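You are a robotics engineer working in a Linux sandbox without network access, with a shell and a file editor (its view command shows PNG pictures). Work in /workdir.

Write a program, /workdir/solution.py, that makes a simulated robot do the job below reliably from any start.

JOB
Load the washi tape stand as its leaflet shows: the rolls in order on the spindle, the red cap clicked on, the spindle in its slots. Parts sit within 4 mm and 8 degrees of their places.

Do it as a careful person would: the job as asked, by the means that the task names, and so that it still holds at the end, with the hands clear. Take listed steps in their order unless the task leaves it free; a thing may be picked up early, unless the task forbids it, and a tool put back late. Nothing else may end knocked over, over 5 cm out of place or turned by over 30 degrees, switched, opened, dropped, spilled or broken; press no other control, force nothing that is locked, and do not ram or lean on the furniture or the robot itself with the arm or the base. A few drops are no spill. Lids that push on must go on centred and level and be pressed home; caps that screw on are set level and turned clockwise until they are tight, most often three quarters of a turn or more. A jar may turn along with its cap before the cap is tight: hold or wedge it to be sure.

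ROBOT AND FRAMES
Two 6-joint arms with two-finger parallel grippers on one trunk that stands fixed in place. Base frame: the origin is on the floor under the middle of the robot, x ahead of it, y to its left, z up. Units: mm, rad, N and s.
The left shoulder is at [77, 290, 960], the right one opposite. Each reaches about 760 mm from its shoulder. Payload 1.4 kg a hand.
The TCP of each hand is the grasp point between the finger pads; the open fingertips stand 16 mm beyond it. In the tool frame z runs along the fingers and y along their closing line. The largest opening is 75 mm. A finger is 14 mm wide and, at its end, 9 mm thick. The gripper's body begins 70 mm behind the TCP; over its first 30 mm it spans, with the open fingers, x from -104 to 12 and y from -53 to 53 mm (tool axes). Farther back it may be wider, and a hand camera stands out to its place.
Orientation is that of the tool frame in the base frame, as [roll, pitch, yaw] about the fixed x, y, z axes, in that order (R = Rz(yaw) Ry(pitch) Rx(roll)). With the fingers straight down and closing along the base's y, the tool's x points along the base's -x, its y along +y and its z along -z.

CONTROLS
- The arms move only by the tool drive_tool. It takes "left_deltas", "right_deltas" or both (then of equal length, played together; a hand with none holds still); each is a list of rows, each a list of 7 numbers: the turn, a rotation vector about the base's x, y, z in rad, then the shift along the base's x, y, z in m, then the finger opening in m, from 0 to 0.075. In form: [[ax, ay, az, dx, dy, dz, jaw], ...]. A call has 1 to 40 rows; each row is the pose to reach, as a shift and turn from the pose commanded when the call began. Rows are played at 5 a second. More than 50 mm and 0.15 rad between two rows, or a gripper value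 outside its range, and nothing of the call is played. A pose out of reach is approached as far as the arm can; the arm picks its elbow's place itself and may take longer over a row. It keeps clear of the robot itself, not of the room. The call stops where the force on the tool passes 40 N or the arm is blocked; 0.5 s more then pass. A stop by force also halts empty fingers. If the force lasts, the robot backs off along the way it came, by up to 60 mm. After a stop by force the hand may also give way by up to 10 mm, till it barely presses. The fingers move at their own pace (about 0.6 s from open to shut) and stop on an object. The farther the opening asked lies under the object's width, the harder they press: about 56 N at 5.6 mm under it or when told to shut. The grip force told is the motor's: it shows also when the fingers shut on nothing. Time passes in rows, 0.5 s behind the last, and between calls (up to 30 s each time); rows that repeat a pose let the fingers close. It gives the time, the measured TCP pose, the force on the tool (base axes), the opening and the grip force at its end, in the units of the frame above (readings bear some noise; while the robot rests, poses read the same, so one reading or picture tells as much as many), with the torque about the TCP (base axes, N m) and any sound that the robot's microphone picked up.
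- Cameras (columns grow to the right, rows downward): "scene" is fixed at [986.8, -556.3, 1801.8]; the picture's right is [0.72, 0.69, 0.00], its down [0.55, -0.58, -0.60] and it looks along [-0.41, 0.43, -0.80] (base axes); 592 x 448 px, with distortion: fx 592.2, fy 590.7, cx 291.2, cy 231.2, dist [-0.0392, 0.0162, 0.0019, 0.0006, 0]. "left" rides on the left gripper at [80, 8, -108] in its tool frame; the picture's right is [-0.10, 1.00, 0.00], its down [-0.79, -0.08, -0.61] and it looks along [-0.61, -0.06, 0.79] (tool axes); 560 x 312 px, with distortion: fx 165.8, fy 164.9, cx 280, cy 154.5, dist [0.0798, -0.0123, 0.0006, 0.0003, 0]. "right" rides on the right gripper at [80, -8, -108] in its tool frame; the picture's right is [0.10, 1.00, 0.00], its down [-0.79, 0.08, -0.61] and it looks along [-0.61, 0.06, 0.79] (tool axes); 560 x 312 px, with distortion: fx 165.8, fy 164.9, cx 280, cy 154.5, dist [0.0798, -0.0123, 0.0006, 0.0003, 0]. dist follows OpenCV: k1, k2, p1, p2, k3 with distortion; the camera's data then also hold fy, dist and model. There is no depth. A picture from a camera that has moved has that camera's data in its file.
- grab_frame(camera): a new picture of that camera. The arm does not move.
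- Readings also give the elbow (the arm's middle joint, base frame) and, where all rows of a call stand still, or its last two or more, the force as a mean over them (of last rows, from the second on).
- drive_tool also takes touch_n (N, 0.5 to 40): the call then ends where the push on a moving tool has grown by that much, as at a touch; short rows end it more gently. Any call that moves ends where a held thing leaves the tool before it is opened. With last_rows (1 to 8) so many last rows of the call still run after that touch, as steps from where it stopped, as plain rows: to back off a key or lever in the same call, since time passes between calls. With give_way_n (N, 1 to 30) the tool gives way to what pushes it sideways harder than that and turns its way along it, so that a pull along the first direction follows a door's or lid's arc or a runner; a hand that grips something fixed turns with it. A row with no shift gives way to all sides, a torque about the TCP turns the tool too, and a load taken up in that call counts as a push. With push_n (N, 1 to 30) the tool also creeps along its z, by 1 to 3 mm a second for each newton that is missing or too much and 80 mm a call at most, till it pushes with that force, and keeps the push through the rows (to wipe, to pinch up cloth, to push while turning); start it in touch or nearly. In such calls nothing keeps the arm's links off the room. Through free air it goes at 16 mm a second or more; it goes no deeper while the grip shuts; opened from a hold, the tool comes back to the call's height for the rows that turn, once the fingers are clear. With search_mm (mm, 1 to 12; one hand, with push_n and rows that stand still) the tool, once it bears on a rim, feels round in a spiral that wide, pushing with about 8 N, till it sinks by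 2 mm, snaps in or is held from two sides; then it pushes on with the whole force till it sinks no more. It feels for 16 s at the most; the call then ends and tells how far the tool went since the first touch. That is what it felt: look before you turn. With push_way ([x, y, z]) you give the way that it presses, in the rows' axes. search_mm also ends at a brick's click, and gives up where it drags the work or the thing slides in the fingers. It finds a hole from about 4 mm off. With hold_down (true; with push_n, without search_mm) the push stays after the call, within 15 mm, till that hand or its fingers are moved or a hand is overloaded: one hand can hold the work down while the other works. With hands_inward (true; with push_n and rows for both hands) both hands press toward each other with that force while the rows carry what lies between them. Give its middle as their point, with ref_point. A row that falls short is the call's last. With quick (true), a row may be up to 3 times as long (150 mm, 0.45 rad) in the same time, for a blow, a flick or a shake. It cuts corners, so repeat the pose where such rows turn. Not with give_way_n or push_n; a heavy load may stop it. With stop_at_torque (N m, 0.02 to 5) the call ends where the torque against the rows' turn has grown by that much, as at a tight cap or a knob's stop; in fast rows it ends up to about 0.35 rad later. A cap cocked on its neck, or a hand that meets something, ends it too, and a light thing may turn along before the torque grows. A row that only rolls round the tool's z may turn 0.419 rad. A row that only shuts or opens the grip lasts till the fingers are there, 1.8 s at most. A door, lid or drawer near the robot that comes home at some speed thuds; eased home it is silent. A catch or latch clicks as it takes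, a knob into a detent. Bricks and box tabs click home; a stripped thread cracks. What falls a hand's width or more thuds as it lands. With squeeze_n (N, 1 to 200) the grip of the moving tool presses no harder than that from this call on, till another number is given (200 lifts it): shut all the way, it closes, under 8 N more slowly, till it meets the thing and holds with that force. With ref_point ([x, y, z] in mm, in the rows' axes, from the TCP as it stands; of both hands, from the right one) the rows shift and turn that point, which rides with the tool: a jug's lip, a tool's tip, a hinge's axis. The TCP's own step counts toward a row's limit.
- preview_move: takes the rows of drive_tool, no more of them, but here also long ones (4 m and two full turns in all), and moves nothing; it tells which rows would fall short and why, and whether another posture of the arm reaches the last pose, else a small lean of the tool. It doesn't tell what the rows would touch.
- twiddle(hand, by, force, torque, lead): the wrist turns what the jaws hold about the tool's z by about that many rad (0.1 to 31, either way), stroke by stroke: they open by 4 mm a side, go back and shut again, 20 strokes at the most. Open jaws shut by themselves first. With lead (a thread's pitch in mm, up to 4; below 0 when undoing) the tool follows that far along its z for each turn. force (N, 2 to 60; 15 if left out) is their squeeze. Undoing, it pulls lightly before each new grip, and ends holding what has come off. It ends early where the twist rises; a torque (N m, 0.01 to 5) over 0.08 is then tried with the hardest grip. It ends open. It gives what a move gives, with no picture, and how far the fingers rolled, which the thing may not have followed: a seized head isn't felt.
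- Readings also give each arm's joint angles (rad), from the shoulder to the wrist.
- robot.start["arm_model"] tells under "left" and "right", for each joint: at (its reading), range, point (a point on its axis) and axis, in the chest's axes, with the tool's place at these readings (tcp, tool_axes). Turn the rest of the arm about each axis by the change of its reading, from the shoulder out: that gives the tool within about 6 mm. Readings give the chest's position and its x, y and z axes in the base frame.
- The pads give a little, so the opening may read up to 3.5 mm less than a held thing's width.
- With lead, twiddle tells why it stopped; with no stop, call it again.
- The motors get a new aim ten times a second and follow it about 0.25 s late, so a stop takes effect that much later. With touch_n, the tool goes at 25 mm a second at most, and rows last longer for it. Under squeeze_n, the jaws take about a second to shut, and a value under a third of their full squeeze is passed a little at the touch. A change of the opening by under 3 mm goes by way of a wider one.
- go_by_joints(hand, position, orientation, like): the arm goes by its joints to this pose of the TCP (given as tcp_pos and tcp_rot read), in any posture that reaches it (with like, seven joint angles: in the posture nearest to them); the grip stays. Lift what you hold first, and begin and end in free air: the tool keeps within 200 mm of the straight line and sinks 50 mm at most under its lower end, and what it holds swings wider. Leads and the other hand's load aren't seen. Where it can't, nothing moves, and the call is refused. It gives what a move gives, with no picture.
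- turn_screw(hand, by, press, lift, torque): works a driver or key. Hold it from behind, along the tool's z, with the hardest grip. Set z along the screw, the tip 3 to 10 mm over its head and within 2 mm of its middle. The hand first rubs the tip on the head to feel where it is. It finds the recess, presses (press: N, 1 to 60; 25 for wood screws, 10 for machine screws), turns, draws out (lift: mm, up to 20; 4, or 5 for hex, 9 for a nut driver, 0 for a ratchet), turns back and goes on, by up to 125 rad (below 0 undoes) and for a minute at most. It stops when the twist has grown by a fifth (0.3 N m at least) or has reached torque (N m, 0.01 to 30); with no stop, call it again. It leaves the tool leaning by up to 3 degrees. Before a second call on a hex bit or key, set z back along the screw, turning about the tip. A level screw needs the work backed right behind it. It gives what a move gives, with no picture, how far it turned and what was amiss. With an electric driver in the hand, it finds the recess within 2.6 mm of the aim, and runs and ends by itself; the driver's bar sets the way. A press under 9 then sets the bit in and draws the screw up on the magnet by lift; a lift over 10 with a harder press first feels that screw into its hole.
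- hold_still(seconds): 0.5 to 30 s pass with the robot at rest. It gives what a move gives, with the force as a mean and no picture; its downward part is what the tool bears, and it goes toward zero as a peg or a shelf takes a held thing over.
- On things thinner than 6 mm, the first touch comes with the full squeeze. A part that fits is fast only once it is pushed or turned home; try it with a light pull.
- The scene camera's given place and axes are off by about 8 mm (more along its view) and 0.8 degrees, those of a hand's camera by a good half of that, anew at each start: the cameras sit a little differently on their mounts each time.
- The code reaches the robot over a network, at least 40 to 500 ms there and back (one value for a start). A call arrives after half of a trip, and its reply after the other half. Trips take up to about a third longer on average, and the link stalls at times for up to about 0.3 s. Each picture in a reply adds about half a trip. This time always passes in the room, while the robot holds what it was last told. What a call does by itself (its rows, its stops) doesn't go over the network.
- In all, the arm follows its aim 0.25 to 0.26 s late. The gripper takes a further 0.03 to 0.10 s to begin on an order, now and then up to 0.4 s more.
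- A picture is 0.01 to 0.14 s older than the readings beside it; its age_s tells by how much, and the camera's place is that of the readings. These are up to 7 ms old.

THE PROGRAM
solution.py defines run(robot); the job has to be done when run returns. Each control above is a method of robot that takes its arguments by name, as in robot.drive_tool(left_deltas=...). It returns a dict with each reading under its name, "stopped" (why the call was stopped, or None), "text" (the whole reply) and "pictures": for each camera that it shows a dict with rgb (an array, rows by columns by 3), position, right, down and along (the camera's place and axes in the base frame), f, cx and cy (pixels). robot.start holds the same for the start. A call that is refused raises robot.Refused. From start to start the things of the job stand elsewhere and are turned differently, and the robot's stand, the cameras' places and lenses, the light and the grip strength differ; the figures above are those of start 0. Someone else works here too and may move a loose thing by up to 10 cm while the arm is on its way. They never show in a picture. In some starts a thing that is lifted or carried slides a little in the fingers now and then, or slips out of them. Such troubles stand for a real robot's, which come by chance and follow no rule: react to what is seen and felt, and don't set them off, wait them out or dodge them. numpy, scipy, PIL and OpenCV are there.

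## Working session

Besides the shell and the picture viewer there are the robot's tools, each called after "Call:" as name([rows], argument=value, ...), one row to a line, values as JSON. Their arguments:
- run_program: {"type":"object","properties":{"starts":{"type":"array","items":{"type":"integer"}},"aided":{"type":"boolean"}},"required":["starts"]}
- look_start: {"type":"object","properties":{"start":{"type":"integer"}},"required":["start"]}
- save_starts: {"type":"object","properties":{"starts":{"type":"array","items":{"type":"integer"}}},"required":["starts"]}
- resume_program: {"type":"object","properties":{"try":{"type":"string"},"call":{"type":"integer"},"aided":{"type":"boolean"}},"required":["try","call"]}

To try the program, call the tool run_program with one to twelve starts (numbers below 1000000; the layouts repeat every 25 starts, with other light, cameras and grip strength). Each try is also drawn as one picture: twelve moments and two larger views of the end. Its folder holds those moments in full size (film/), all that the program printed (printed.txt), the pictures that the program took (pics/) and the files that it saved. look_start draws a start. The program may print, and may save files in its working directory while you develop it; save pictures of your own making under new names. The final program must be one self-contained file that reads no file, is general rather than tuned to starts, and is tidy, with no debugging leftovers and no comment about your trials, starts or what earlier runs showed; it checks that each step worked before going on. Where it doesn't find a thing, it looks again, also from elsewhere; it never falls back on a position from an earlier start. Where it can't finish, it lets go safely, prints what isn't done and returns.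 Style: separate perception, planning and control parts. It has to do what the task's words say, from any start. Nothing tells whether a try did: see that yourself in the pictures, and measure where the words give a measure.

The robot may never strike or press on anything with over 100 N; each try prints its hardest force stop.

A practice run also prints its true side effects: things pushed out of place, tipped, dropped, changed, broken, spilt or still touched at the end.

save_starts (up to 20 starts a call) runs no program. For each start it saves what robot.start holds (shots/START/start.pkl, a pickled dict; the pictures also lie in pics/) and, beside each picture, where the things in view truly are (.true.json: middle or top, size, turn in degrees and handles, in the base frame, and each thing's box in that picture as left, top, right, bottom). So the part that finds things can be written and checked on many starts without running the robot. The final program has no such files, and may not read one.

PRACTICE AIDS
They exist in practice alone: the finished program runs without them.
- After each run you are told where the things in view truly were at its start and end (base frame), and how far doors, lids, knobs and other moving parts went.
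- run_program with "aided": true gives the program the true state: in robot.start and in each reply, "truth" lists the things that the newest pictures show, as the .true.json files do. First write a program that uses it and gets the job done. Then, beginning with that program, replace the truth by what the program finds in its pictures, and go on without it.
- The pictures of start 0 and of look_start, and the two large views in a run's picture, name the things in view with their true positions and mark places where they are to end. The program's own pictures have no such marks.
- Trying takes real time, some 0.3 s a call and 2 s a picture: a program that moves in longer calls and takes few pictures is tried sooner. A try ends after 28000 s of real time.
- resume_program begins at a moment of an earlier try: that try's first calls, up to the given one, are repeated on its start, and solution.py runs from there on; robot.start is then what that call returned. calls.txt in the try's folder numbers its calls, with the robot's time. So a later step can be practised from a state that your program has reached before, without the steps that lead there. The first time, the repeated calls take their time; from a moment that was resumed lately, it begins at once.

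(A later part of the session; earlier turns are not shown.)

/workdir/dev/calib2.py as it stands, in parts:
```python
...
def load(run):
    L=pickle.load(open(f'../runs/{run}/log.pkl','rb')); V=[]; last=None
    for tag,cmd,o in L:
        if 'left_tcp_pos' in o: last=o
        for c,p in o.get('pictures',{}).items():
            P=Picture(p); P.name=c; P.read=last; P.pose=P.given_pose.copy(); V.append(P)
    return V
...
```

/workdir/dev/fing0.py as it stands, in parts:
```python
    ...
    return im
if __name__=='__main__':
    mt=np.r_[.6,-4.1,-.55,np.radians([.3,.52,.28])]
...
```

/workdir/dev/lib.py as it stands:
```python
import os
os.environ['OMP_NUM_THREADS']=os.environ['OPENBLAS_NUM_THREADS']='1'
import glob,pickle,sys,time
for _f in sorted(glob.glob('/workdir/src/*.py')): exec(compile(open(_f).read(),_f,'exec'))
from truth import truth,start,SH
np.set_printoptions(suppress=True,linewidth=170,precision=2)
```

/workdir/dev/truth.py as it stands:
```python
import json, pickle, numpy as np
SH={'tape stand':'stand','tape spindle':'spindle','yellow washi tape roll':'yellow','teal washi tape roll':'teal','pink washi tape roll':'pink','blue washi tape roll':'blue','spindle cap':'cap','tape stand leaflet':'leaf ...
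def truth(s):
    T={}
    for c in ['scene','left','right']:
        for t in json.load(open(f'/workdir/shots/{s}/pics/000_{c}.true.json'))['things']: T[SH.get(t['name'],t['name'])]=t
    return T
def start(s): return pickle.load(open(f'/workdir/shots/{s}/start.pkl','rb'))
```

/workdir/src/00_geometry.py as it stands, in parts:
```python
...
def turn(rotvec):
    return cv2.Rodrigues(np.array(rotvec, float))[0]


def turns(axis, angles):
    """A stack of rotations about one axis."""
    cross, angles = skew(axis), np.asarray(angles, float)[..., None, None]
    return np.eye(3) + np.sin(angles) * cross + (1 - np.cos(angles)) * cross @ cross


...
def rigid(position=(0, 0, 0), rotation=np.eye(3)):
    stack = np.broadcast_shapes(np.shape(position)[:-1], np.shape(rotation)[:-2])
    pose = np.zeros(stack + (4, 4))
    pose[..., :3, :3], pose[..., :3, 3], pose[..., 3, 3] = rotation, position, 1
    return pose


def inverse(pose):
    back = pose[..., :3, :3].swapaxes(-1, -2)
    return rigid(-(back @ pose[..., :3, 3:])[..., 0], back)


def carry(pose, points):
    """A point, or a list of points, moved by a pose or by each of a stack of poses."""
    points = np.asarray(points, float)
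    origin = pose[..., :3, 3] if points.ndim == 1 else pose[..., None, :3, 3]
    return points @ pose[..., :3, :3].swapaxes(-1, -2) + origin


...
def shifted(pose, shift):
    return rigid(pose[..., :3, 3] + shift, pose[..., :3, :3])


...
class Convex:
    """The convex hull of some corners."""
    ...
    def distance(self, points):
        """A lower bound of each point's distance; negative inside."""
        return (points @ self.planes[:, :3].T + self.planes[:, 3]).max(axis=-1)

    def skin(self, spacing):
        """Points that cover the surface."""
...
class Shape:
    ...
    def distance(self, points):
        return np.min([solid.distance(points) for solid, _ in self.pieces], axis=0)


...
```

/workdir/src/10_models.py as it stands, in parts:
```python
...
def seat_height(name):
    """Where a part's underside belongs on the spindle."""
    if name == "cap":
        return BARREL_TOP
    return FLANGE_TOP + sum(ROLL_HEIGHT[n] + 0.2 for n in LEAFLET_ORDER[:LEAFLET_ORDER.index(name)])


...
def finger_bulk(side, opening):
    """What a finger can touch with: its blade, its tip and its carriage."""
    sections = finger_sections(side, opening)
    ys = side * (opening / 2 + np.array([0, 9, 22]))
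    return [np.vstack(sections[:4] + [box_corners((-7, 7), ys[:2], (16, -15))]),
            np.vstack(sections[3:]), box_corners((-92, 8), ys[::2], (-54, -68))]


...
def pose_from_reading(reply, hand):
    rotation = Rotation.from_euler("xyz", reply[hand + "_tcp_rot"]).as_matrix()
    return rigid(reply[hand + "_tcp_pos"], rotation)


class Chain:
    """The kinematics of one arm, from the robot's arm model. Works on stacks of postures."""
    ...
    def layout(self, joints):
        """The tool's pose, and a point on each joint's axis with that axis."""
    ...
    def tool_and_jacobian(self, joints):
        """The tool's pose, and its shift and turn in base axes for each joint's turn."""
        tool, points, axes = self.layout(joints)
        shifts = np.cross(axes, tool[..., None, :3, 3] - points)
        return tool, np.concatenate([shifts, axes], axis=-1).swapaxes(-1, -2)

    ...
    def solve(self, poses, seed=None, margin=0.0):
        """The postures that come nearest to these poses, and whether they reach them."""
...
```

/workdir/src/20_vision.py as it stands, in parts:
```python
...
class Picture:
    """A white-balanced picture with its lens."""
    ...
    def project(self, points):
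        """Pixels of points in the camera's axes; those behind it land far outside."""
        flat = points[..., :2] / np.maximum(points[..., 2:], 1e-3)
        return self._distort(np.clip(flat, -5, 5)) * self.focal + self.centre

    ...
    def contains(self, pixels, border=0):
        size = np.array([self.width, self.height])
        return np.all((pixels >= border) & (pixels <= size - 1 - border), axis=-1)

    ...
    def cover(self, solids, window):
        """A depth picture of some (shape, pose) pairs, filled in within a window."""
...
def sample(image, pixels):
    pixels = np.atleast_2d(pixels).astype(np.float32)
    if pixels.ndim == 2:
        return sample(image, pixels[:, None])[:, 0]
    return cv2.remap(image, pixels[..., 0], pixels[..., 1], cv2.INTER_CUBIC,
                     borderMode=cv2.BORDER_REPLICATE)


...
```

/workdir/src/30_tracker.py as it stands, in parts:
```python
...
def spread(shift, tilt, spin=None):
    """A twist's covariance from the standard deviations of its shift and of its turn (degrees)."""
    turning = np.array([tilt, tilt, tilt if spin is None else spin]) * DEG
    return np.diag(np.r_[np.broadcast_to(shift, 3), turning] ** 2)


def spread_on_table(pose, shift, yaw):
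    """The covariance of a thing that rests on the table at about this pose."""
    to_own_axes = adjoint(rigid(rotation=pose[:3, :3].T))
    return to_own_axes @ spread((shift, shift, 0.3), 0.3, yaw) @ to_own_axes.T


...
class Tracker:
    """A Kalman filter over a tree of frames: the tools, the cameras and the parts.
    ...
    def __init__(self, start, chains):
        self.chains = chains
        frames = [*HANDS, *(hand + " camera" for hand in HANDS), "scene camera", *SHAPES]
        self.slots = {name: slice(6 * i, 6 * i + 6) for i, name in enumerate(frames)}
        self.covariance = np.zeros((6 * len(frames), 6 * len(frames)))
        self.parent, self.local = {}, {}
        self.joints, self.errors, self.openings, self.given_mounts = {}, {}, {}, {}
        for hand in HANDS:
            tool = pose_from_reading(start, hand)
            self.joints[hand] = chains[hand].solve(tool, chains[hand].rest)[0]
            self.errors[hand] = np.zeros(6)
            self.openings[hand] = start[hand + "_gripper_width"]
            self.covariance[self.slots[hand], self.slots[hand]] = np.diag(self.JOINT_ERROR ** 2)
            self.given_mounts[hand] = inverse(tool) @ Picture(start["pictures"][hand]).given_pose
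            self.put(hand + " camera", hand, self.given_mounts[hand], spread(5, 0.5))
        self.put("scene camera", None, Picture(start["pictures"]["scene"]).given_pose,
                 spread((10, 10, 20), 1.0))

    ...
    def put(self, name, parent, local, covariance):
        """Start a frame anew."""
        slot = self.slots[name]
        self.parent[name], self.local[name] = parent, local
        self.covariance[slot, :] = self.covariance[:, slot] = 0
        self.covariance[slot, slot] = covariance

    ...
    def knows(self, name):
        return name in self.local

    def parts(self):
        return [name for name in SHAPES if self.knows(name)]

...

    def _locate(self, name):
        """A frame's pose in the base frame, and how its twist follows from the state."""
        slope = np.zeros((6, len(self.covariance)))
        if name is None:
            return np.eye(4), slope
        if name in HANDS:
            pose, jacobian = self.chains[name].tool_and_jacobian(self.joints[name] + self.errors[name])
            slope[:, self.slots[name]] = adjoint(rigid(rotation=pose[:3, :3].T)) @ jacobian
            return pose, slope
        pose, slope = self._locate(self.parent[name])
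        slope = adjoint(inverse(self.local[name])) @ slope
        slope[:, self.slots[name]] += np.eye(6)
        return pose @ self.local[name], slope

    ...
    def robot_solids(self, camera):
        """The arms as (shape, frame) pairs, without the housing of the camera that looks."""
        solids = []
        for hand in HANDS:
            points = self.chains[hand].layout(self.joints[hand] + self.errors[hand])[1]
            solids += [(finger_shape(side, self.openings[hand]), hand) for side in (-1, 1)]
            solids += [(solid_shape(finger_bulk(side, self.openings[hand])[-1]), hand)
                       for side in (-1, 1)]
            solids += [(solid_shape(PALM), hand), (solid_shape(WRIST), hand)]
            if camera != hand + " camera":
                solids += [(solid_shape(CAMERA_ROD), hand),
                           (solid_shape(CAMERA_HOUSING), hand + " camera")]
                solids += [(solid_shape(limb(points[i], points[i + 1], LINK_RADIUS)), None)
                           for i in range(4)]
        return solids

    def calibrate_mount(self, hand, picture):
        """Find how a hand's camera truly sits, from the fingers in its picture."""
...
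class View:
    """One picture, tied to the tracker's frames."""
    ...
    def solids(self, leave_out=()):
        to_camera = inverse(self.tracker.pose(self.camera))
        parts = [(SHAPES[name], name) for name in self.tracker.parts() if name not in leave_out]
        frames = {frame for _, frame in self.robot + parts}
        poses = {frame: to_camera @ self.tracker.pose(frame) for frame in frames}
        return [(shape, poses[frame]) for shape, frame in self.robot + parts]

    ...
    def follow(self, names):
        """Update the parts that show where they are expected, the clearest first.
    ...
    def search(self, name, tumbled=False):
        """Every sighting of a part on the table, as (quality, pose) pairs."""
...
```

```bash
cd /workdir && python3 - <<'E'
p='/workdir/src/30_tracker.py'; s=open(p).read()
s=s.replace("spread((10, 10, 20), 1.0))","spread((12, 12, 20), 1.2))")
s+='''

class Ground:
    """A map of the table that tells where things other than the kit stand, and how high they may be."""

    CELL = 10.0
    ORIGIN = np.array([200.0, -700.0])
    SIZE = (85, 140)

    def __init__(self):
        cells = np.moveaxis(np.indices(self.SIZE), 0, -1) * self.CELL + self.ORIGIN
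        self.points = np.dstack([cells, np.full(self.SIZE, TABLE_Z)])
        self.bare = np.zeros(self.SIZE, bool)
        self.taken = np.zeros(self.SIZE, bool)
        self.heights = np.zeros(self.SIZE)

    def add(self, view):
        """Mark the cells where a view shows bare table, and those where it shows something else."""
        picture, tracker = view.picture, view.tracker
        seen = carry(inverse(tracker.pose(view.camera)), self.points)
        pixels = picture.project(seen)
        known = np.isfinite(picture.cover(view.solids(), (slice(0, picture.height),
                                                          slice(0, picture.width))))
        known = cv2.dilate(known.astype(np.uint8), np.ones((7, 7), np.uint8))
        clear = picture.contains(pixels, 2) & (seen[..., 2] > 0) & (sample(known, pixels) == 0)
        places = np.array([tracker.pose(name)[:3, 3] for name in tracker.parts()]).reshape(-1, 3)
        nearest = np.linalg.norm(self.points[:, :, None] - places, axis=-1).min(axis=-1, initial=1e3)
        if (clear & (nearest < 70)).sum() < 30:
            return
        light = cv2.GaussianBlur(np.log(picture.rgb.mean(axis=2) + 5), (0, 0), 0.8)
        rough = cv2.morphologyEx(light, cv2.MORPH_GRADIENT, np.ones((3, 3), np.uint8))
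        light -= np.percentile(sample(light, pixels)[clear & (nearest < 70)], 70)
        other = (light > 0.22) | (light < -0.8) | (rough > 0.15)
        other = cv2.morphologyEx(other.astype(np.uint8), cv2.MORPH_CLOSE, np.ones((9, 9), np.uint8))
        other = sample(other, pixels) > 0
        self.bare |= clear & ~other
        self.taken |= clear & other
        blocked = (self.taken & ~self.bare).astype(np.uint8)
        self.blocked = cv2.morphologyEx(blocked, cv2.MORPH_OPEN, np.ones((3, 3), np.uint8))
'''
s+='''

class Senses:
    """Takes pictures and keeps the tracker and the map up to date."""

    def __init__(self, robot, chains):
        self.robot, self.tracker, self.ground = robot, Tracker(robot.start, chains), Ground()
        pictures = robot.start["pictures"]
        for hand in HANDS:
            self.tracker.calibrate_mount(hand, Picture(pictures[hand]))
        self.take_stock([View(self.tracker, source, pictures[source]) for source in ("scene", *HANDS)])

    def view(self, source):
        return View(self.tracker, source, self.robot.grab_frame(camera=source)["pictures"][source])

    def take_stock(self, views):
        """Follow the known parts in some views, find the others, and map the table."""
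        for view in views:
            view.follow(self.tracker.parts())
        for name in SHAPES:
            if not self.tracker.knows(name):
                self.find(name, views)
        for view in views:
            self.ground.add(view)

    def find(self, name, views, tumbled=False):
        """Search the views for a part on the table. Tells whether it was found."""
        for view in views:
            sightings = view.search(name, tumbled)
            if sightings and max(sightings, key=lambda s: s[0])[0] > 0.65:
                pose = max(sightings, key=lambda s: s[0])[1]
                self.tracker.put(name, None, pose, spread_on_table(pose, 30, 10))
                for other in [view] + [v for v in views if v is not view]:
                    other.follow([name])
                return True
        return False
'''
open(p,'w').write(s)
E
cat > dev/t_stock.py <<'E'
from lib import *
class R: pass
ims=[]
for s in map(int,sys.argv[2:]):
    r=R(); r.start=st=start(s); T=truth(s); t0=time.time()
    S=Senses(r,{h:Chain(st,h) for h in HANDS}); tr=S.tracker
    e=np.array([tr.pose(n)[:2,3]-T[n]['centre'][:2] for n in tr.parts()])
    print(s,len(tr.parts()),'err %.1f'%np.abs(e).max(),'%.1fs'%(time.time()-t0),flush=True)
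    pickle.dump(S.ground,open(f'/tmp/ground{s}.pkl','wb'))
    g=S.ground; im=np.full(g.SIZE+(3,),60,np.uint8); im[g.bare]=150; im[g.taken&~g.bare]=(120,120,200); im[g.blocked>0]=(0,0,255)
    im=cv2.resize(im,None,fx=2,fy=2,interpolation=cv2.INTER_NEAREST)
    px=lambda p: (int((p[1]+705)/5),int((p[0]-195)/5))
    for n,t in T.items():
        if n in SHAPES: cv2.circle(im,px(t['centre']),5,(0,255,0),1)
        elif 'leaflet' in n: 
            R_=turn(np.radians(t['yaw'])*UP)[:2,:2]; c=[px(t['centre'][:2]+R_@(np.array(k)*t['size'][:2])/2) for k in((1,1),(1,-1),(-1,-1),(-1,1))]; cv2.polylines(im,[np.array(c)],True,(255,255,0),1)
        else: cv2.circle(im,px(t['centre']),int(t['size'][0]/10),(255,255,0),1)
    ims.append(cv2.copyMakeBorder(im[::-1,::-1].copy(),2,2,2,2,0))
cv2.imwrite(sys.argv[1],np.vstack([np.hstack(ims[i:i+5]) for i in range(0,len(ims),5)]))
E
cd dev && (python3 t_stock.py a.png $(seq 0 14) > a.txt & python3 t_stock.py b.png $(seq 15 24) > b.txt; wait; cat a.txt b.txt | tr '\n' ';'; python3 -c "
import cv2,numpy as np; cv2.imwrite('z.png',np.vstack([cv2.imread('a.png'),cv2.imread('b.png')]))")
```

```text
0 7 err 6.0 8.0s;1 7 err 2.0 7.7s;2 7 err 4.6 7.0s;3 7 err 7.2 7.2s;4 7 err 14.7 5.9s;5 7 err 7.4 4.2s;6 7 err 15.1 4.6s;7 7 err 7.2 5.9s;8 7 err 9.7 6.9s;9 7 err 12.2 4.5s;10 7 err 9.4 5.5s;11 7 err 8.2 4.9s;12 7 err 2.9 5.4s;13 7 err 9.0 6.9s;14 7 err 3.4 5.2s;15 7 err 10.6 8.0s;16 7 err 4.4 7.3s;17 7 err 5.8 5.4s;18 7 err 3.2 6.1s;19 7 err 6.8 7.1s;20 7 err 10.5 4.2s;21 7 err 5.8 4.6s;22 7 err 14.9 5.8s;23 7 err 11.4 6.8s;24 7 err 5.2 5.5s;
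```

View /workdir/dev/z.png

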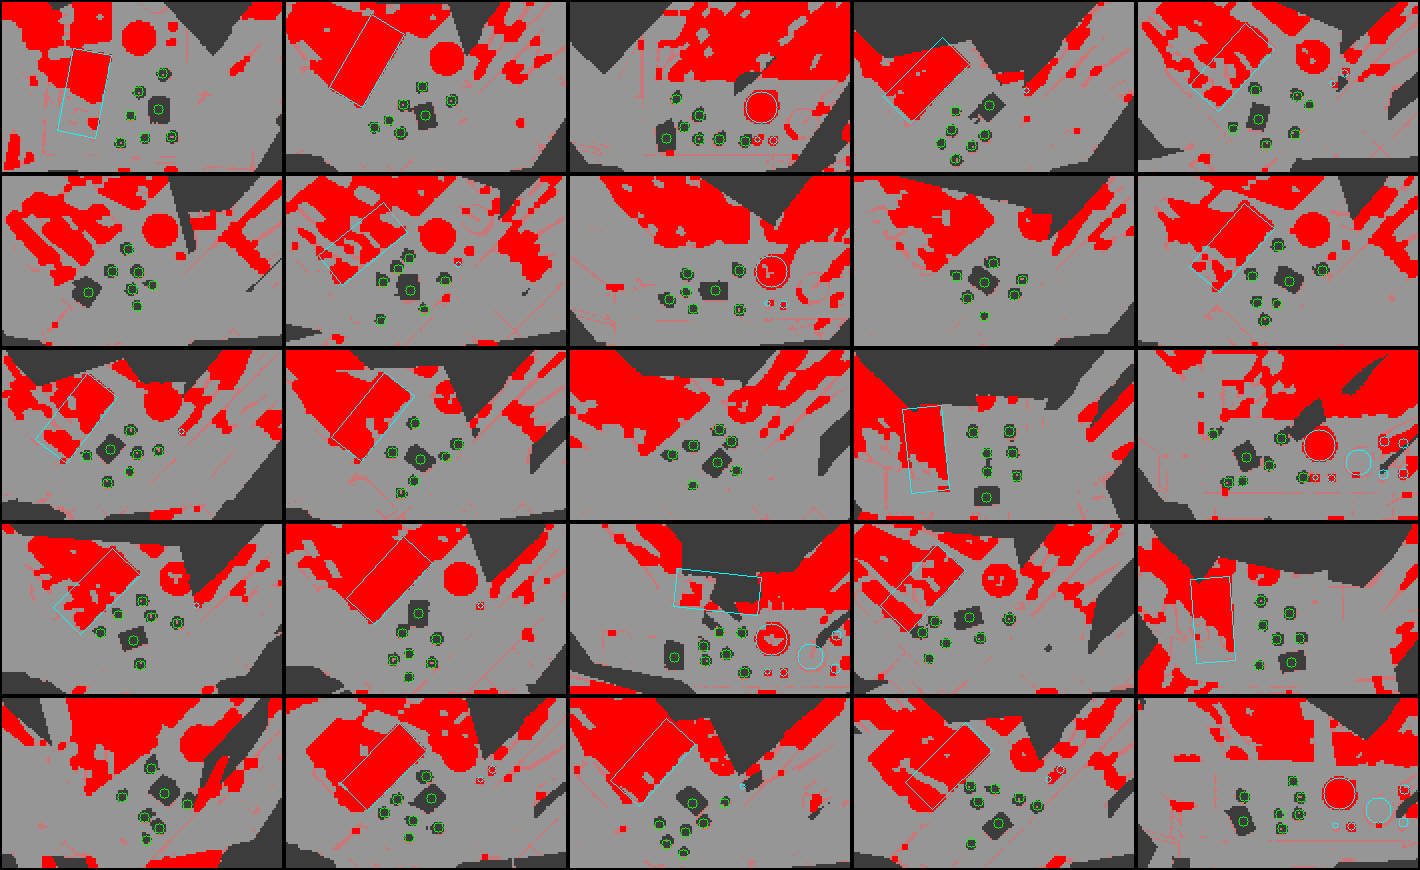

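```bash
cd /workdir && python3 - <<'E'
p='/workdir/src/30_tracker.py'; s=open(p).read()
s=s.replace('''        self.bare = np.zeros(self.SIZE, bool)
        self.taken = np.zeros(self.SIZE, bool)
''','''        self.bare = np.zeros(self.SIZE, int)
        self.taken = np.zeros(self.SIZE, int)
''')
s=s.replace('''        self.bare |= clear & ~other
        self.taken |= clear & other
        blocked = (self.taken & ~self.bare).astype(np.uint8)
''','''        self.bare += clear & ~other
        self.taken += clear & other
        blocked = (self.taken >= np.maximum(self.bare, 1)).astype(np.uint8)
''')
open(p,'w').write(s)
p='/workdir/dev/t_stock.py'; s=open(p).read()
s=s.replace("im[g.bare]=150; im[g.taken&~g.bare]=(120,120,200)","im[g.bare>0]=150; im[g.taken>0]=(120,120,200)")
open(p,'w').write(s)
E
cd dev && (python3 t_stock.py a.png 0 4 5 6 10 13 15 18 19 20 > a.txt & python3 t_stock.py b.png 2 7 14 17 24 > b.txt; wait; python3 -c "
import cv2,numpy as np; cv2.imwrite('z.png',np.vstack([cv2.imread('a.png'),cv2.imread('b.png')]))")
```

```text
(no output)
```

View /workdir/dev/z.png

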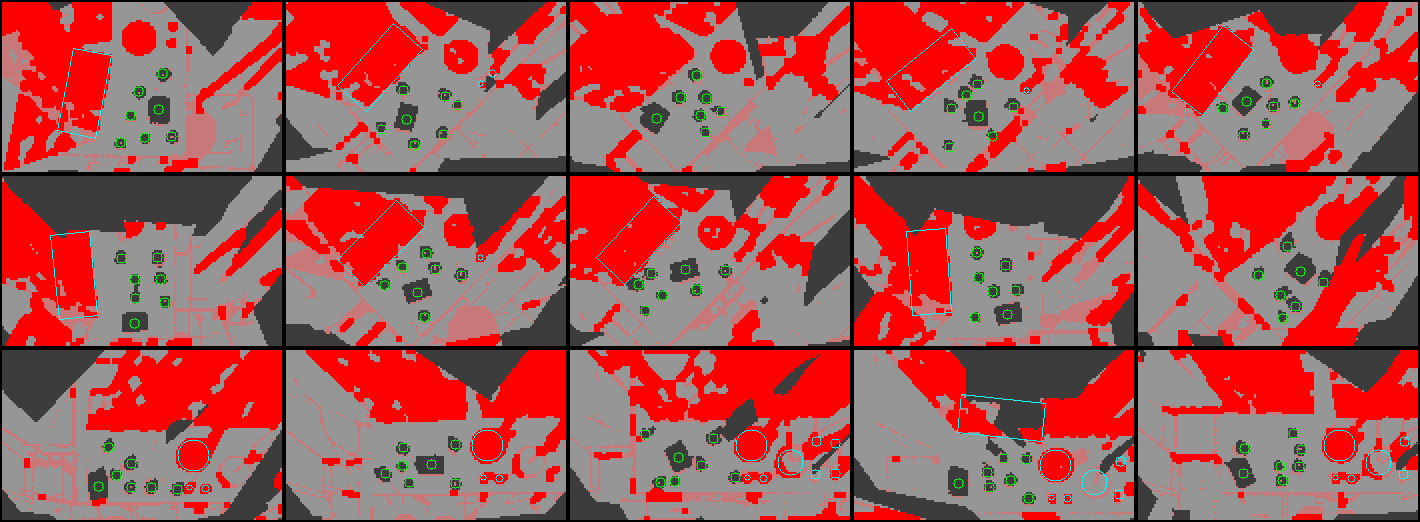

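```bash
cd /workdir/dev && cat > t_stiff.py <<'E'
from lib import *
for run,s in(('005_start0',0),('006_start0',0),('007_start25',25)):
  L=pickle.load(open(f'../runs/{run}/log.pkl','rb')); st=start(s)
  for h in HANDS:
    ch=Chain(st,h); D=[]
    for tag,cmd,o in L:
        if h+'_tcp_pos' not in o or any('stopped in' in k or 'out of reach' in k for k in o): 
            if h+'_tcp_pos' in o: break
            continue
        q0=np.array(o[h+'_joint angles'])[[0,1,3,4,5,6]]
        q=ch.solve(pose_from_reading(o,h),q0)[0]; qc=ch.solve(rigid(*cmd[h]),q0)[0]; J=ch.tool_and_jacobian(q)[1]
        w=np.r_[np.array(o[h+'_force'])/1000,o[h+'_moment']]; D.append(np.r_[qc-q,-J.T@w])
    D=np.array(D)
    if len(D)<8: continue
    print(run,h,len(D))
    for j in range(6):
        A=np.c_[D[:,j],np.ones(len(D))]; k=np.linalg.lstsq(A,D[:,6+j],rcond=None)[0]; print('   j',j+1,'K %.1f off %.2f res %.3f'%(k[0],k[1],(A@k-D[:,6+j]).std()),'lag range',(np.percentile(D[:,j],[2,98])*1000).round(),end='\n')
print(L[-5][2].keys()); print([o for t,c,o in L if 'left_tcp_pos' in o][-1]['text'])
E
python3 t_stiff.py
```

```text
005_start0 left 91
   j 1 K 12.8 off 0.01 res 0.133 lag range [-7. -2.]
   j 2 K -4.1 off -0.05 res 0.129 lag range [ 5. 14.]
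   j 3 K 45.1 off -0.29 res 0.158 lag range [-16.   3.]
   j 4 K -23.0 off -0.20 res 0.130 lag range [-8.  7.]
   j 5 K 1.8 off 0.05 res 0.099 lag range [-10.  16.]
   j 6 K 4.2 off -0.01 res 0.031 lag range [-12.  -7.]
005_start0 right 91
   j 1 K 24.8 off -0.02 res 0.243 lag range [-7. 11.]
   j 2 K -17.0 off -0.08 res 0.308 lag range [-30.  20.]
   j 3 K 61.2 off 0.12 res 0.430 lag range [-29.  23.]
   j 4 K -41.1 off 0.02 res 0.366 lag range [-22.  21.]
   j 5 K -5.7 off 0.01 res 0.093 lag range [-13.  15.]
   j 6 K 5.0 off 0.00 res 0.038 lag range [-15.  13.]
007_start25 left 86
   j 1 K 4.6 off -0.02 res 0.113 lag range [-6.  3.]
   j 2 K -12.9 off 0.03 res 0.109 lag range [-16.  11.]
   j 3 K 64.5 off 0.02 res 0.167 lag range [-15.  11.]
   j 4 K -39.0 off 0.15 res 0.129 lag range [-11.  11.]
   j 5 K 1.8 off 0.02 res 0.094 lag range [-14.  12.]
   j 6 K -0.9 off 0.02 res 0.030 lag range [-11.  13.]
007_start25 right 86
   j 1 K 4.3 off 0.04 res 0.213 lag range [-6.  7.]
   j 2 K -19.2 off -0.16 res 0.317 lag range [-28.  23.]
   j 3 K 60.0 off 0.01 res 0.354 lag range [-28.  19.]
   j 4 K -45.2 off -0.05 res 0.339 lag range [-15.  22.]
   j 5 K 0.3 off -0.01 res 0.084 lag range [-12.  16.]
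   j 6 K 1.3 off 0.01 res 0.045 lag range [-11.  15.]
dict_keys(['stopped', 'text', 't', 'left_tcp_pos', 'left_tcp_rot', 'left_force', 'left_mean force', 'left_moment', 'left_gripper_width', 'left_gripper_force', 'left_joint angles', 'left_elbow', 'right_tcp_pos', 'right_tcp_rot', 'right_force', 'right_mean force', 'right_moment', 'right_gripper_width', 'right_gripper_force', 'right_joint angles', 'right_elbow', "right joints allow a turn about the tool's z of", 'chest position', 'chest axes', 'truth', 'pictures'])
t: 147.0
left_tcp_pos: [251.5, 380.0, 980.5]
left_tcp_rot: [-3.135, 0.014, -2.974]
left_force: [0.9, -0.7, 0.2]
left_mean force: [-0.23, -0.21, 0.16]
left_moment: [0.0, -0.03, -0.02]
left_gripper_width: 75.0
left_gripper_force: 0.0
left_joint angles: [-0.361, -0.093, 0.0, 1.909, 1.312, 1.562, -0.194]
left_elbow: [55.4, 297.6, 1222.4]
right_tcp_pos: [424.0, 11.2, 790.4]
right_tcp_rot: [3.131, 0.417, -2.527]
right_force: [0.4, 0.4, 1.1]
right_mean force: [0.47, 0.03, 0.9]
right_moment: [-0.09, 0.04, 0.01]
right_gripper_width: 0.0
right_gripper_force: 42.1
right_joint angles: [0.709, 0.761, 0.0, 1.562, 0.401, 1.599, 0.087]
right_elbow: [213.5, -166.9, 1152.0]
right joints allow a turn about the tool's z of: [1.92, -2.094]
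chest position: [0.1, 0.1, 959.9]
chest axes: [[1.0, 0.0, 0.0], [0.0, 1.0, 0.0], [0.0, 0.0, 1.0]]
```

```bash
cd /workdir && python3 - <<'E'
p='/workdir/src/30_tracker.py'; s=open(p).read()
s=s.replace('''    ORIGIN = np.array([200.0, -700.0])
    SIZE = (85, 140)
''','''    ORIGIN = np.array([260.0, -700.0])
    SIZE = (80, 140)
''')
s=s.replace('''        blocked = (self.taken >= np.maximum(self.bare, 1)).astype(np.uint8)
        self.blocked = cv2.morphologyEx(blocked, cv2.MORPH_OPEN, np.ones((3, 3), np.uint8))
''','''        unseen = (self.bare == 0) & (self.points[..., 0] > 450) & (nearest > 90)
        blocked = ((self.taken >= np.maximum(self.bare, 1)) | unseen).astype(np.uint8)
        for operation in (cv2.MORPH_OPEN, cv2.MORPH_CLOSE):
            blocked = cv2.morphologyEx(blocked, operation, np.ones((3, 3), np.uint8))
        inside = self.CELL * cv2.distanceTransform(blocked, cv2.DIST_L2, 5)
        heights = blocked * np.minimum(15 + 2.2 * inside, self.TALLEST)
        self.heights = cv2.dilate(heights.astype(np.float32), np.ones((3, 3), np.uint8))

    def intrusion(self, points):
        """How deep each point may lie in a foreign thing."""
        cells = ((points[..., :2] - self.ORIGIN) / self.CELL).round().astype(int)
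        mapped = np.all((cells >= 0) & (cells < self.SIZE), axis=-1)
        cells = np.clip(cells, 0, np.array(self.SIZE) - 1)
        heights = self.heights[cells[..., 0], cells[..., 1]] * mapped
        return np.maximum(0, TABLE_Z + heights - points[..., 2]) * (heights > 0)
''')
s=s.replace('''    CELL = 10.0
''','''    CELL, TALLEST = 10.0, 280.0
''')
open(p,'w').write(s)
E
cat > src/40_planning.py <<'E'


# ======================================================================================
# Planning
# ======================================================================================

DOWN = np.diag([-1.0, 1.0, -1.0])
PAD = np.array([1.0, 0.0, 10.0])
SPINS = rigid(rotation=turns(UP, np.arange(0, 360, 10) * DEG))
HOVER = 40.0


class Grip:
    """A way to hold a round part across its axis.

    tilt leans the fingers off that axis, with the camera toward the part's foot. The pads
    hold it at this height, where it is this wide."""

    def __init__(self, tilt, height, width, cost=0.0):
        rotation = turn(-tilt * DEG * Y) @ DOWN
        self.tool = rigid(height * UP - rotation @ PAD, rotation)
        self.tilt, self.width, self.cost = tilt, width, cost
        self.opening = min(FULL_OPENING, width + 24)


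def low_grip(tilt, floor, width):
    """The grip whose fingertips end at this height on the part."""
    sine, cosine = np.sin(tilt * DEG), np.cos(tilt * DEG)
    height = floor + (16 - PAD[2]) * cosine + 7 * abs(sine) - PAD[0] * sine
    return Grip(tilt, height, width, ((tilt - 15) / 30) ** 2)


def grips_for(name, loaded=False):
    """The grips worth trying on a part, or on the spindle with everything on it."""
    if loaded:
        bands = [("teal", 0.5, 0.3), ("teal", 0.72, 0.0), ("blue", 0.45, 1.0)]
        return [Grip(tilt, seat_height(roll) + share * ROLL_HEIGHT[roll], 2 * ROLL_RADIUS[roll], cost)
                for roll, share, cost in bands
                for tilt in (-90, -60, -52, -46, -40, -35, 20, 35, 50, 56, 62, 90)]
    if name == "spindle":
        return [Grip(tilt, height, 2 * JOURNAL_RADIUS) for height in (55, 78)
                for tilt in (-55, -45, -35, 10, 25, 40, 50, 60)]
    floor, width = (CAP_FLANGE + 2.5, 2 * JOURNAL_RADIUS) if name == "cap" else (
        max(3.0, ROLL_HEIGHT[name] - 17), 2 * ROLL_RADIUS[name])
    return [low_grip(tilt, floor, width) for tilt in (5, 12, 20, 28, 35, 41, 46, 50, 53)]


def shortfall(gap, least, ample):
    """A cost that is zero for an ample gap, grows as it narrows, and is infinite below the least."""
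    return np.where(gap < least, np.inf, 3 * np.clip((ample - gap) / (ample - least), 0, 1) ** 2)


class Choice:
    """A hand, a grip and the tool's poses for moving a part, and what that costs."""

    def __init__(self, cost=np.inf, hand=None, grip=None, pick=None):
        self.cost, self.hand, self.grip, self.pick = cost, hand, grip, pick


class Planner:
    """Chooses postures and ways that the arms can reach without touching what they shouldn't."""

    def __init__(self, tracker, ground):
        self.tracker, self.ground, self.chains = tracker, ground, tracker.chains
        self.finger_skins = {side: np.vstack([Convex(c).skin(8) for c in finger_bulk(side, 0)[:2]])
                             for side in (-1, 1)}
        self.carriage_skins = {side: Convex(finger_bulk(side, 0)[2]).skin(11) for side in (-1, 1)}
        self.body_skins = {}
        for hand in HANDS:
            housing = carry(tracker.given_mounts[hand], CAMERA_HOUSING)
            self.body_skins[hand] = np.vstack([Convex(PALM).skin(10), Convex(WRIST).skin(20),
                                               Convex(CAMERA_ROD).skin(14), Convex(housing).skin(12)])
        self.part_skins = {name: np.vstack([solid.skin(10) for solid, _ in shape.pieces])
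                           for name, shape in SHAPES.items()}

    # ---- clearances

    def obstacles(self, leave_out=()):
        """The parts that no hand holds, as (shape, pose) pairs."""
        return [(SHAPES[name], self.tracker.pose(name)) for name in self.tracker.parts()
                if name not in leave_out and self.tracker.holder(name) is None]

    @staticmethod
    def gaps(points, obstacles):
        """For each set of points in a stack, its least distance from the obstacles, up to 60."""
        gaps = np.full(points.shape[:-1], 60.0)
        for shape, pose in obstacles:
            near = np.sum((points - carry(pose, shape.middle)) ** 2, axis=-1) < (shape.radius + 30) ** 2
            if near.any():
                gaps[near] = np.minimum(gaps[near], shape.distance(carry(inverse(pose), points[near])))
        return gaps.min(axis=-1)

    def skeleton(self, hand, joints):
        """Points along the middle of the arm, from the elbow to the fingertips and the camera."""
        tool, points, _ = self.chains[hand].layout(joints)
        ends = carry(tool, [(-44, 0, -167), (-44, 0, -70), (0, 0, 0), (60, 0, -110)])
        links = [points[..., i, :] * share + points[..., i + 1, :] * (1 - share)
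                 for i in (1, 2) for share in (0, 0.25, 0.5, 0.75)]
        return np.concatenate([np.stack(links, axis=-2), ends], axis=-2)

    def clearances(self, hand, joints, opening, finger_obstacles, body_obstacles):
        """For a stack of postures: the gap round the fingers, that round the rest of the hand,
        how deep the arm may be in foreign things, and how far it is from the other arm."""
        tools = self.chains[hand].tool(joints)
        fingers, carriages = (np.vstack([skins[side] + side * opening / 2 * Y for side in (-1, 1)])
                              for skins in (self.finger_skins, self.carriage_skins))
        fingers = carry(tools, fingers)
        body = carry(tools, np.vstack([self.body_skins[hand], carriages]))
        finger_gap = np.minimum(self.gaps(fingers, finger_obstacles),
                                fingers[..., 2].min(axis=-1) - TABLE_Z + 4)
        body_gap = np.minimum(self.gaps(body, body_obstacles), body[..., 2].min(axis=-1) - TABLE_Z)
        skeleton = self.skeleton(hand, joints)
        hull = np.concatenate([fingers[:, ::5], body[:, ::3], skeleton[:, :9] - LINK_RADIUS * UP], axis=1)
        other = HANDS[1 - HANDS.index(hand)]
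        others = self.skeleton(other, self.tracker.true_joints(other))
        apart = np.linalg.norm(skeleton[:, :, None] - others, axis=-1).min(axis=(1, 2))
        return finger_gap, body_gap, self.ground.intrusion(hull).max(axis=-1), apart

    # ---- postures

    def reach(self, hand, tools, seed=None):
        """The postures for a stack of tool poses, and a cost for how awkward they are."""
        chain = self.chains[hand]
        joints, reached = chain.solve(tools, seed, margin=0.02)
        read = joints - self.tracker.errors[hand]
        room = np.minimum(read - chain.low, chain.high - read)
        cost = (shortfall(room, 0.06, np.array([0.3, 0.3, 0.7, 0.25, 0.3, 0.25])).sum(axis=-1) / 2
                + 0.25 * ((joints[..., 4] - np.pi / 2) ** 2 + joints[..., 5] ** 2))
        return joints, np.where(reached, cost, np.inf)

    def rate(self, hand, tools, opening, finger_obstacles, body_obstacles, rise=HOVER):
        """What it costs to bring the tool down onto each of these poses from so far above."""
        shape, tools = tools.shape[:-2], tools.reshape(-1, 4, 4)
        costs = np.full(len(tools), np.inf)
        lowest = carry(tools, np.vstack([PALM, [(80, 0, -108)]]))[..., 2].min(axis=-1)
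        wrists = carry(tools, (-44, 0, -167)) - self.chains[hand].points[1]
        index = np.flatnonzero((lowest > TABLE_Z) & (np.linalg.norm(wrists, axis=-1) < 640))
        if len(index):
            joints, cost = self.reach(hand, tools[index])
            cost = (cost + self.reach(hand, shifted(tools[index], rise * UP), joints)[1]) / 2
            index, joints, cost = (a[np.isfinite(cost)] for a in (index, joints, cost))
        if len(index):
            fingers, body, intrusion, _ = self.clearances(hand, joints, opening,
                                                          finger_obstacles, body_obstacles)
            costs[index] = (cost + shortfall(fingers, 0.5, 8) + shortfall(body, 4, 18)
                            + 1.5 * (intrusion > 0) + intrusion / 8)
        return costs.reshape(shape)

    def rate_at(self, hand, name, poses, grips, rise=HOVER, opening=None):
        """The tool poses [part pose, grip, spin] that hold a part at these poses, and their costs."""
        riders = self.tracker.riders(name)
        tools = (np.array(poses)[:, None, None] @ SPINS[None, None]
                 @ np.array([grip.tool for grip in grips])[None, :, None])
        others = self.obstacles(riders)
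        costs = []
        for pose, pose_tools in zip(poses, tools):
            own = [(SHAPES[rider], pose @ self.tracker.pose(rider, name)) for rider in riders]
            costs.append(self.rate(hand, pose_tools, opening or max(grip.opening for grip in grips),
                                   others, others + own, rise))
        return tools, np.array(costs)

    def transfer(self, name, grips, goals, rise=HOVER, start=None, hands=HANDS):
        """The best way for one hand to take a part from where it is to one of the goal poses."""
        best = Choice()
        for hand in hands:
            tools, picks = self.rate_at(hand, name, [self.tracker.pose(name) if start is None else start],
                                        grips)
            usable = np.flatnonzero(np.isfinite(picks[0].min(axis=1)))
            if not len(usable):
                continue
            release = max(grip.width for grip in grips) + 12
            places = self.rate_at(hand, name, goals, [grips[i] for i in usable], rise, release)[1]
            for index, place in zip(usable, places.min(axis=(0, 2))):
                cost = grips[index].cost + picks[0, index].min() + place
                if cost < best.cost:
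                    best = Choice(cost, hand, grips[index], tools[0, index, picks[0, index].argmin()])
        return best


def slot_poses(stand):
    """The two ways round that the spindle can lie in the stand."""
    lying = rigid((-LOADED_LENGTH / 2, 0, SLOT_CENTRE - SLOT_RADIUS + JOURNAL_RADIUS), turn(np.pi / 2 * Y))
    return [stand @ rigid(rotation=turn(heading * UP)) @ lying for heading in (0, np.pi)]
E
python3 - <<'E'
p='/workdir/src/30_tracker.py'; s=open(p).read()
s=s.replace('''    def _locate(self, name):''','''    def holder(self, name):
        """The hand that a part rides on, if any."""
        while name is not None and name not in HANDS:
            name = self.parent[name]
        return name

    def true_joints(self, hand):
        return self.joints[hand] + self.errors[hand]

    def _locate(self, name):''')
s=s.replace("self.chains[name].tool_and_jacobian(self.joints[name] + self.errors[name])","self.chains[name].tool_and_jacobian(self.true_joints(name))")
s=s.replace("layout(self.joints[hand] + self.errors[hand])","layout(self.true_joints(hand))")
open(p,'w').write(s)
E
cat > dev/t_plan.py <<'E'
from lib import *
import os
class R: pass
def senses(s):
    f=f'/tmp/senses{s}.pkl'
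    if not os.path.exists(f):
        r=R(); r.start=st=start(s); S=Senses(r,{h:Chain(st,h) for h in HANDS}); pickle.dump((S.tracker,S.ground),open(f,'wb'))
    return pickle.load(open(f,'rb'))
if __name__=='__main__':
  for s in map(int,sys.argv[1:]):
    tr,g=senses(s); t0=time.time(); P=Planner(tr,g); o=''
    for n in LEAFLET_ORDER+('cap',):
        h=seat_height(n); goals=[shifted(tr.pose('spindle'),(h+d)*UP) for d in ((2,) if h>30 else (2,12,22))]
        c=P.transfer(n,grips_for(n),goals,rise=max(HOVER,PEG_TOP+15-h))
        o+=f" {n[:2]} {c.cost:4.1f}"+(f"{c.hand[0]}{c.grip.tilt:2d}" if c.hand else '   ')
        tr.put(n,'spindle',rigid(h*UP),spread(1,1))
    c=P.transfer('spindle',grips_for('spindle',True),slot_poses(tr.pose('stand')))
    o+=f" | {c.cost:4.1f}"+(f" {c.hand[0]} {c.grip.tilt} h{carry(c.grip.tool,PAD)[2]:.0f}" if c.hand else '')
    print(s,o,'%.1fs'%(time.time()-t0),flush=True)
E
cd dev && (python3 t_plan.py $(seq 0 12) > a.txt & python3 t_plan.py $(seq 13 24) > b.txt; wait; cat a.txt b.txt)
```

```text
0  ye  0.5l35 te  0.8r41 pi  0.5l12 bl  0.1l20 ca  0.0l12 |  0.8 l -40 h50 13.9s
1  ye  0.1l20 te  0.6r35 pi  1.1l35 bl  0.4l 5 ca  0.3l28 |  0.6 l -40 h50 13.7s
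2  ye  0.1l20 te  0.0l20 pi  0.5l20 bl  0.1l20 ca  0.1l20 |  0.4 l 62 h50 9.2s
3  ye  0.1l20 te  0.0l20 pi  0.5l12 bl  0.2l 5 ca  0.0l12 |  0.9 r 62 h50 12.5s
4  ye  2.7l46 te  0.0r20 pi  0.9r20 bl  0.1r12 ca  1.1r41 |  0.9 r -46 h50 11.0s
5  ye  0.1r20 te  0.2l28 pi  1.5l41 bl  0.3l28 ca  0.0r20 |  1.0 l -46 h50 13.4s
6  ye  1.4l35 te  0.0r20 pi  0.6l20 bl  0.1l12 ca  0.0l12 |  1.8 l -35 h81 8.2s
7  ye  0.1l20 te  0.2r28 pi  0.5l12 bl  0.3l20 ca  0.2r28 |  0.7 l -40 h50 15.9s
8  ye  0.5r35 te  0.0r20 pi  0.5r12 bl  0.1l12 ca  0.0l12 |  0.5 r -40 h50 13.8s
9  ye  inf    te  0.0r20 pi  0.5l20 bl  0.1r12 ca  0.0l12 |  0.6 r -40 h50 8.1s
10  ye  0.8l35 te  0.1l20 pi  0.5r20 bl  0.1l12 ca  0.0l20 |  0.5 l -40 h50 15.3s
11  ye  1.9l50 te  0.1r20 pi  0.5r12 bl  0.5l35 ca  0.0r12 |  0.7 r -40 h50 8.9s
12  ye  0.6r35 te  0.1r20 pi  0.5l12 bl  0.1l20 ca  0.0r12 |  0.3 l -40 h50 10.9s
13  ye  0.5l35 te  0.4r35 pi  0.5l20 bl  0.2r28 ca  0.2l28 |  0.4 l 62 h50 11.8s
14  ye  0.3l28 te  2.9l28 pi  0.7l28 bl  0.6l35 ca  0.2l28 |  2.3 l -35 h81 10.0s
15  ye  0.6l35 te  1.4r50 pi  0.7l28 bl  1.5l46 ca  0.2l28 |  1.2 r 62 h50 8.3s
16  ye  0.1l20 te  0.0r20 pi  0.5l12 bl  0.4l28 ca  0.0l12 |  0.4 l -40 h50 15.3s
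17  ye  0.1r20 te  0.1r12 pi  0.5r12 bl  0.1r20 ca  0.0r20 |  1.0 r -46 h50 14.5s
18  ye  0.2l20 te  1.0l35 pi  0.5l12 bl  0.4l28 ca  0.0l12 |  0.5 l -40 h50 11.9s
19  ye  0.1r20 te  0.2r28 pi  1.3l41 bl  0.1l12 ca  0.0l20 |  0.3 r 62 h50 13.7s
20  ye  8.6r20 te  inf    pi  0.5l12 bl  0.1l12 ca  0.0l20 |  0.4 r -46 h50 11.6s
21  ye  0.1l20 te  0.0l20 pi  0.6l12 bl  1.4l46 ca  0.0l12 |  0.3 l -40 h50 16.2s
22  ye  0.1r20 te  0.0r20 pi  0.9l35 bl  0.2r28 ca  0.0r20 |  0.9 l 62 h50 9.7s
23  ye  0.8l35 te  0.4r35 pi  0.9r35 bl  0.5r35 ca  0.4r35 |  0.6 r 62 h50 12.9s
24  ye  0.3r28 te  0.0r20 pi  0.5r12 bl  0.1l20 ca  0.4r35 |  0.5 l 62 h50 14.7s
```

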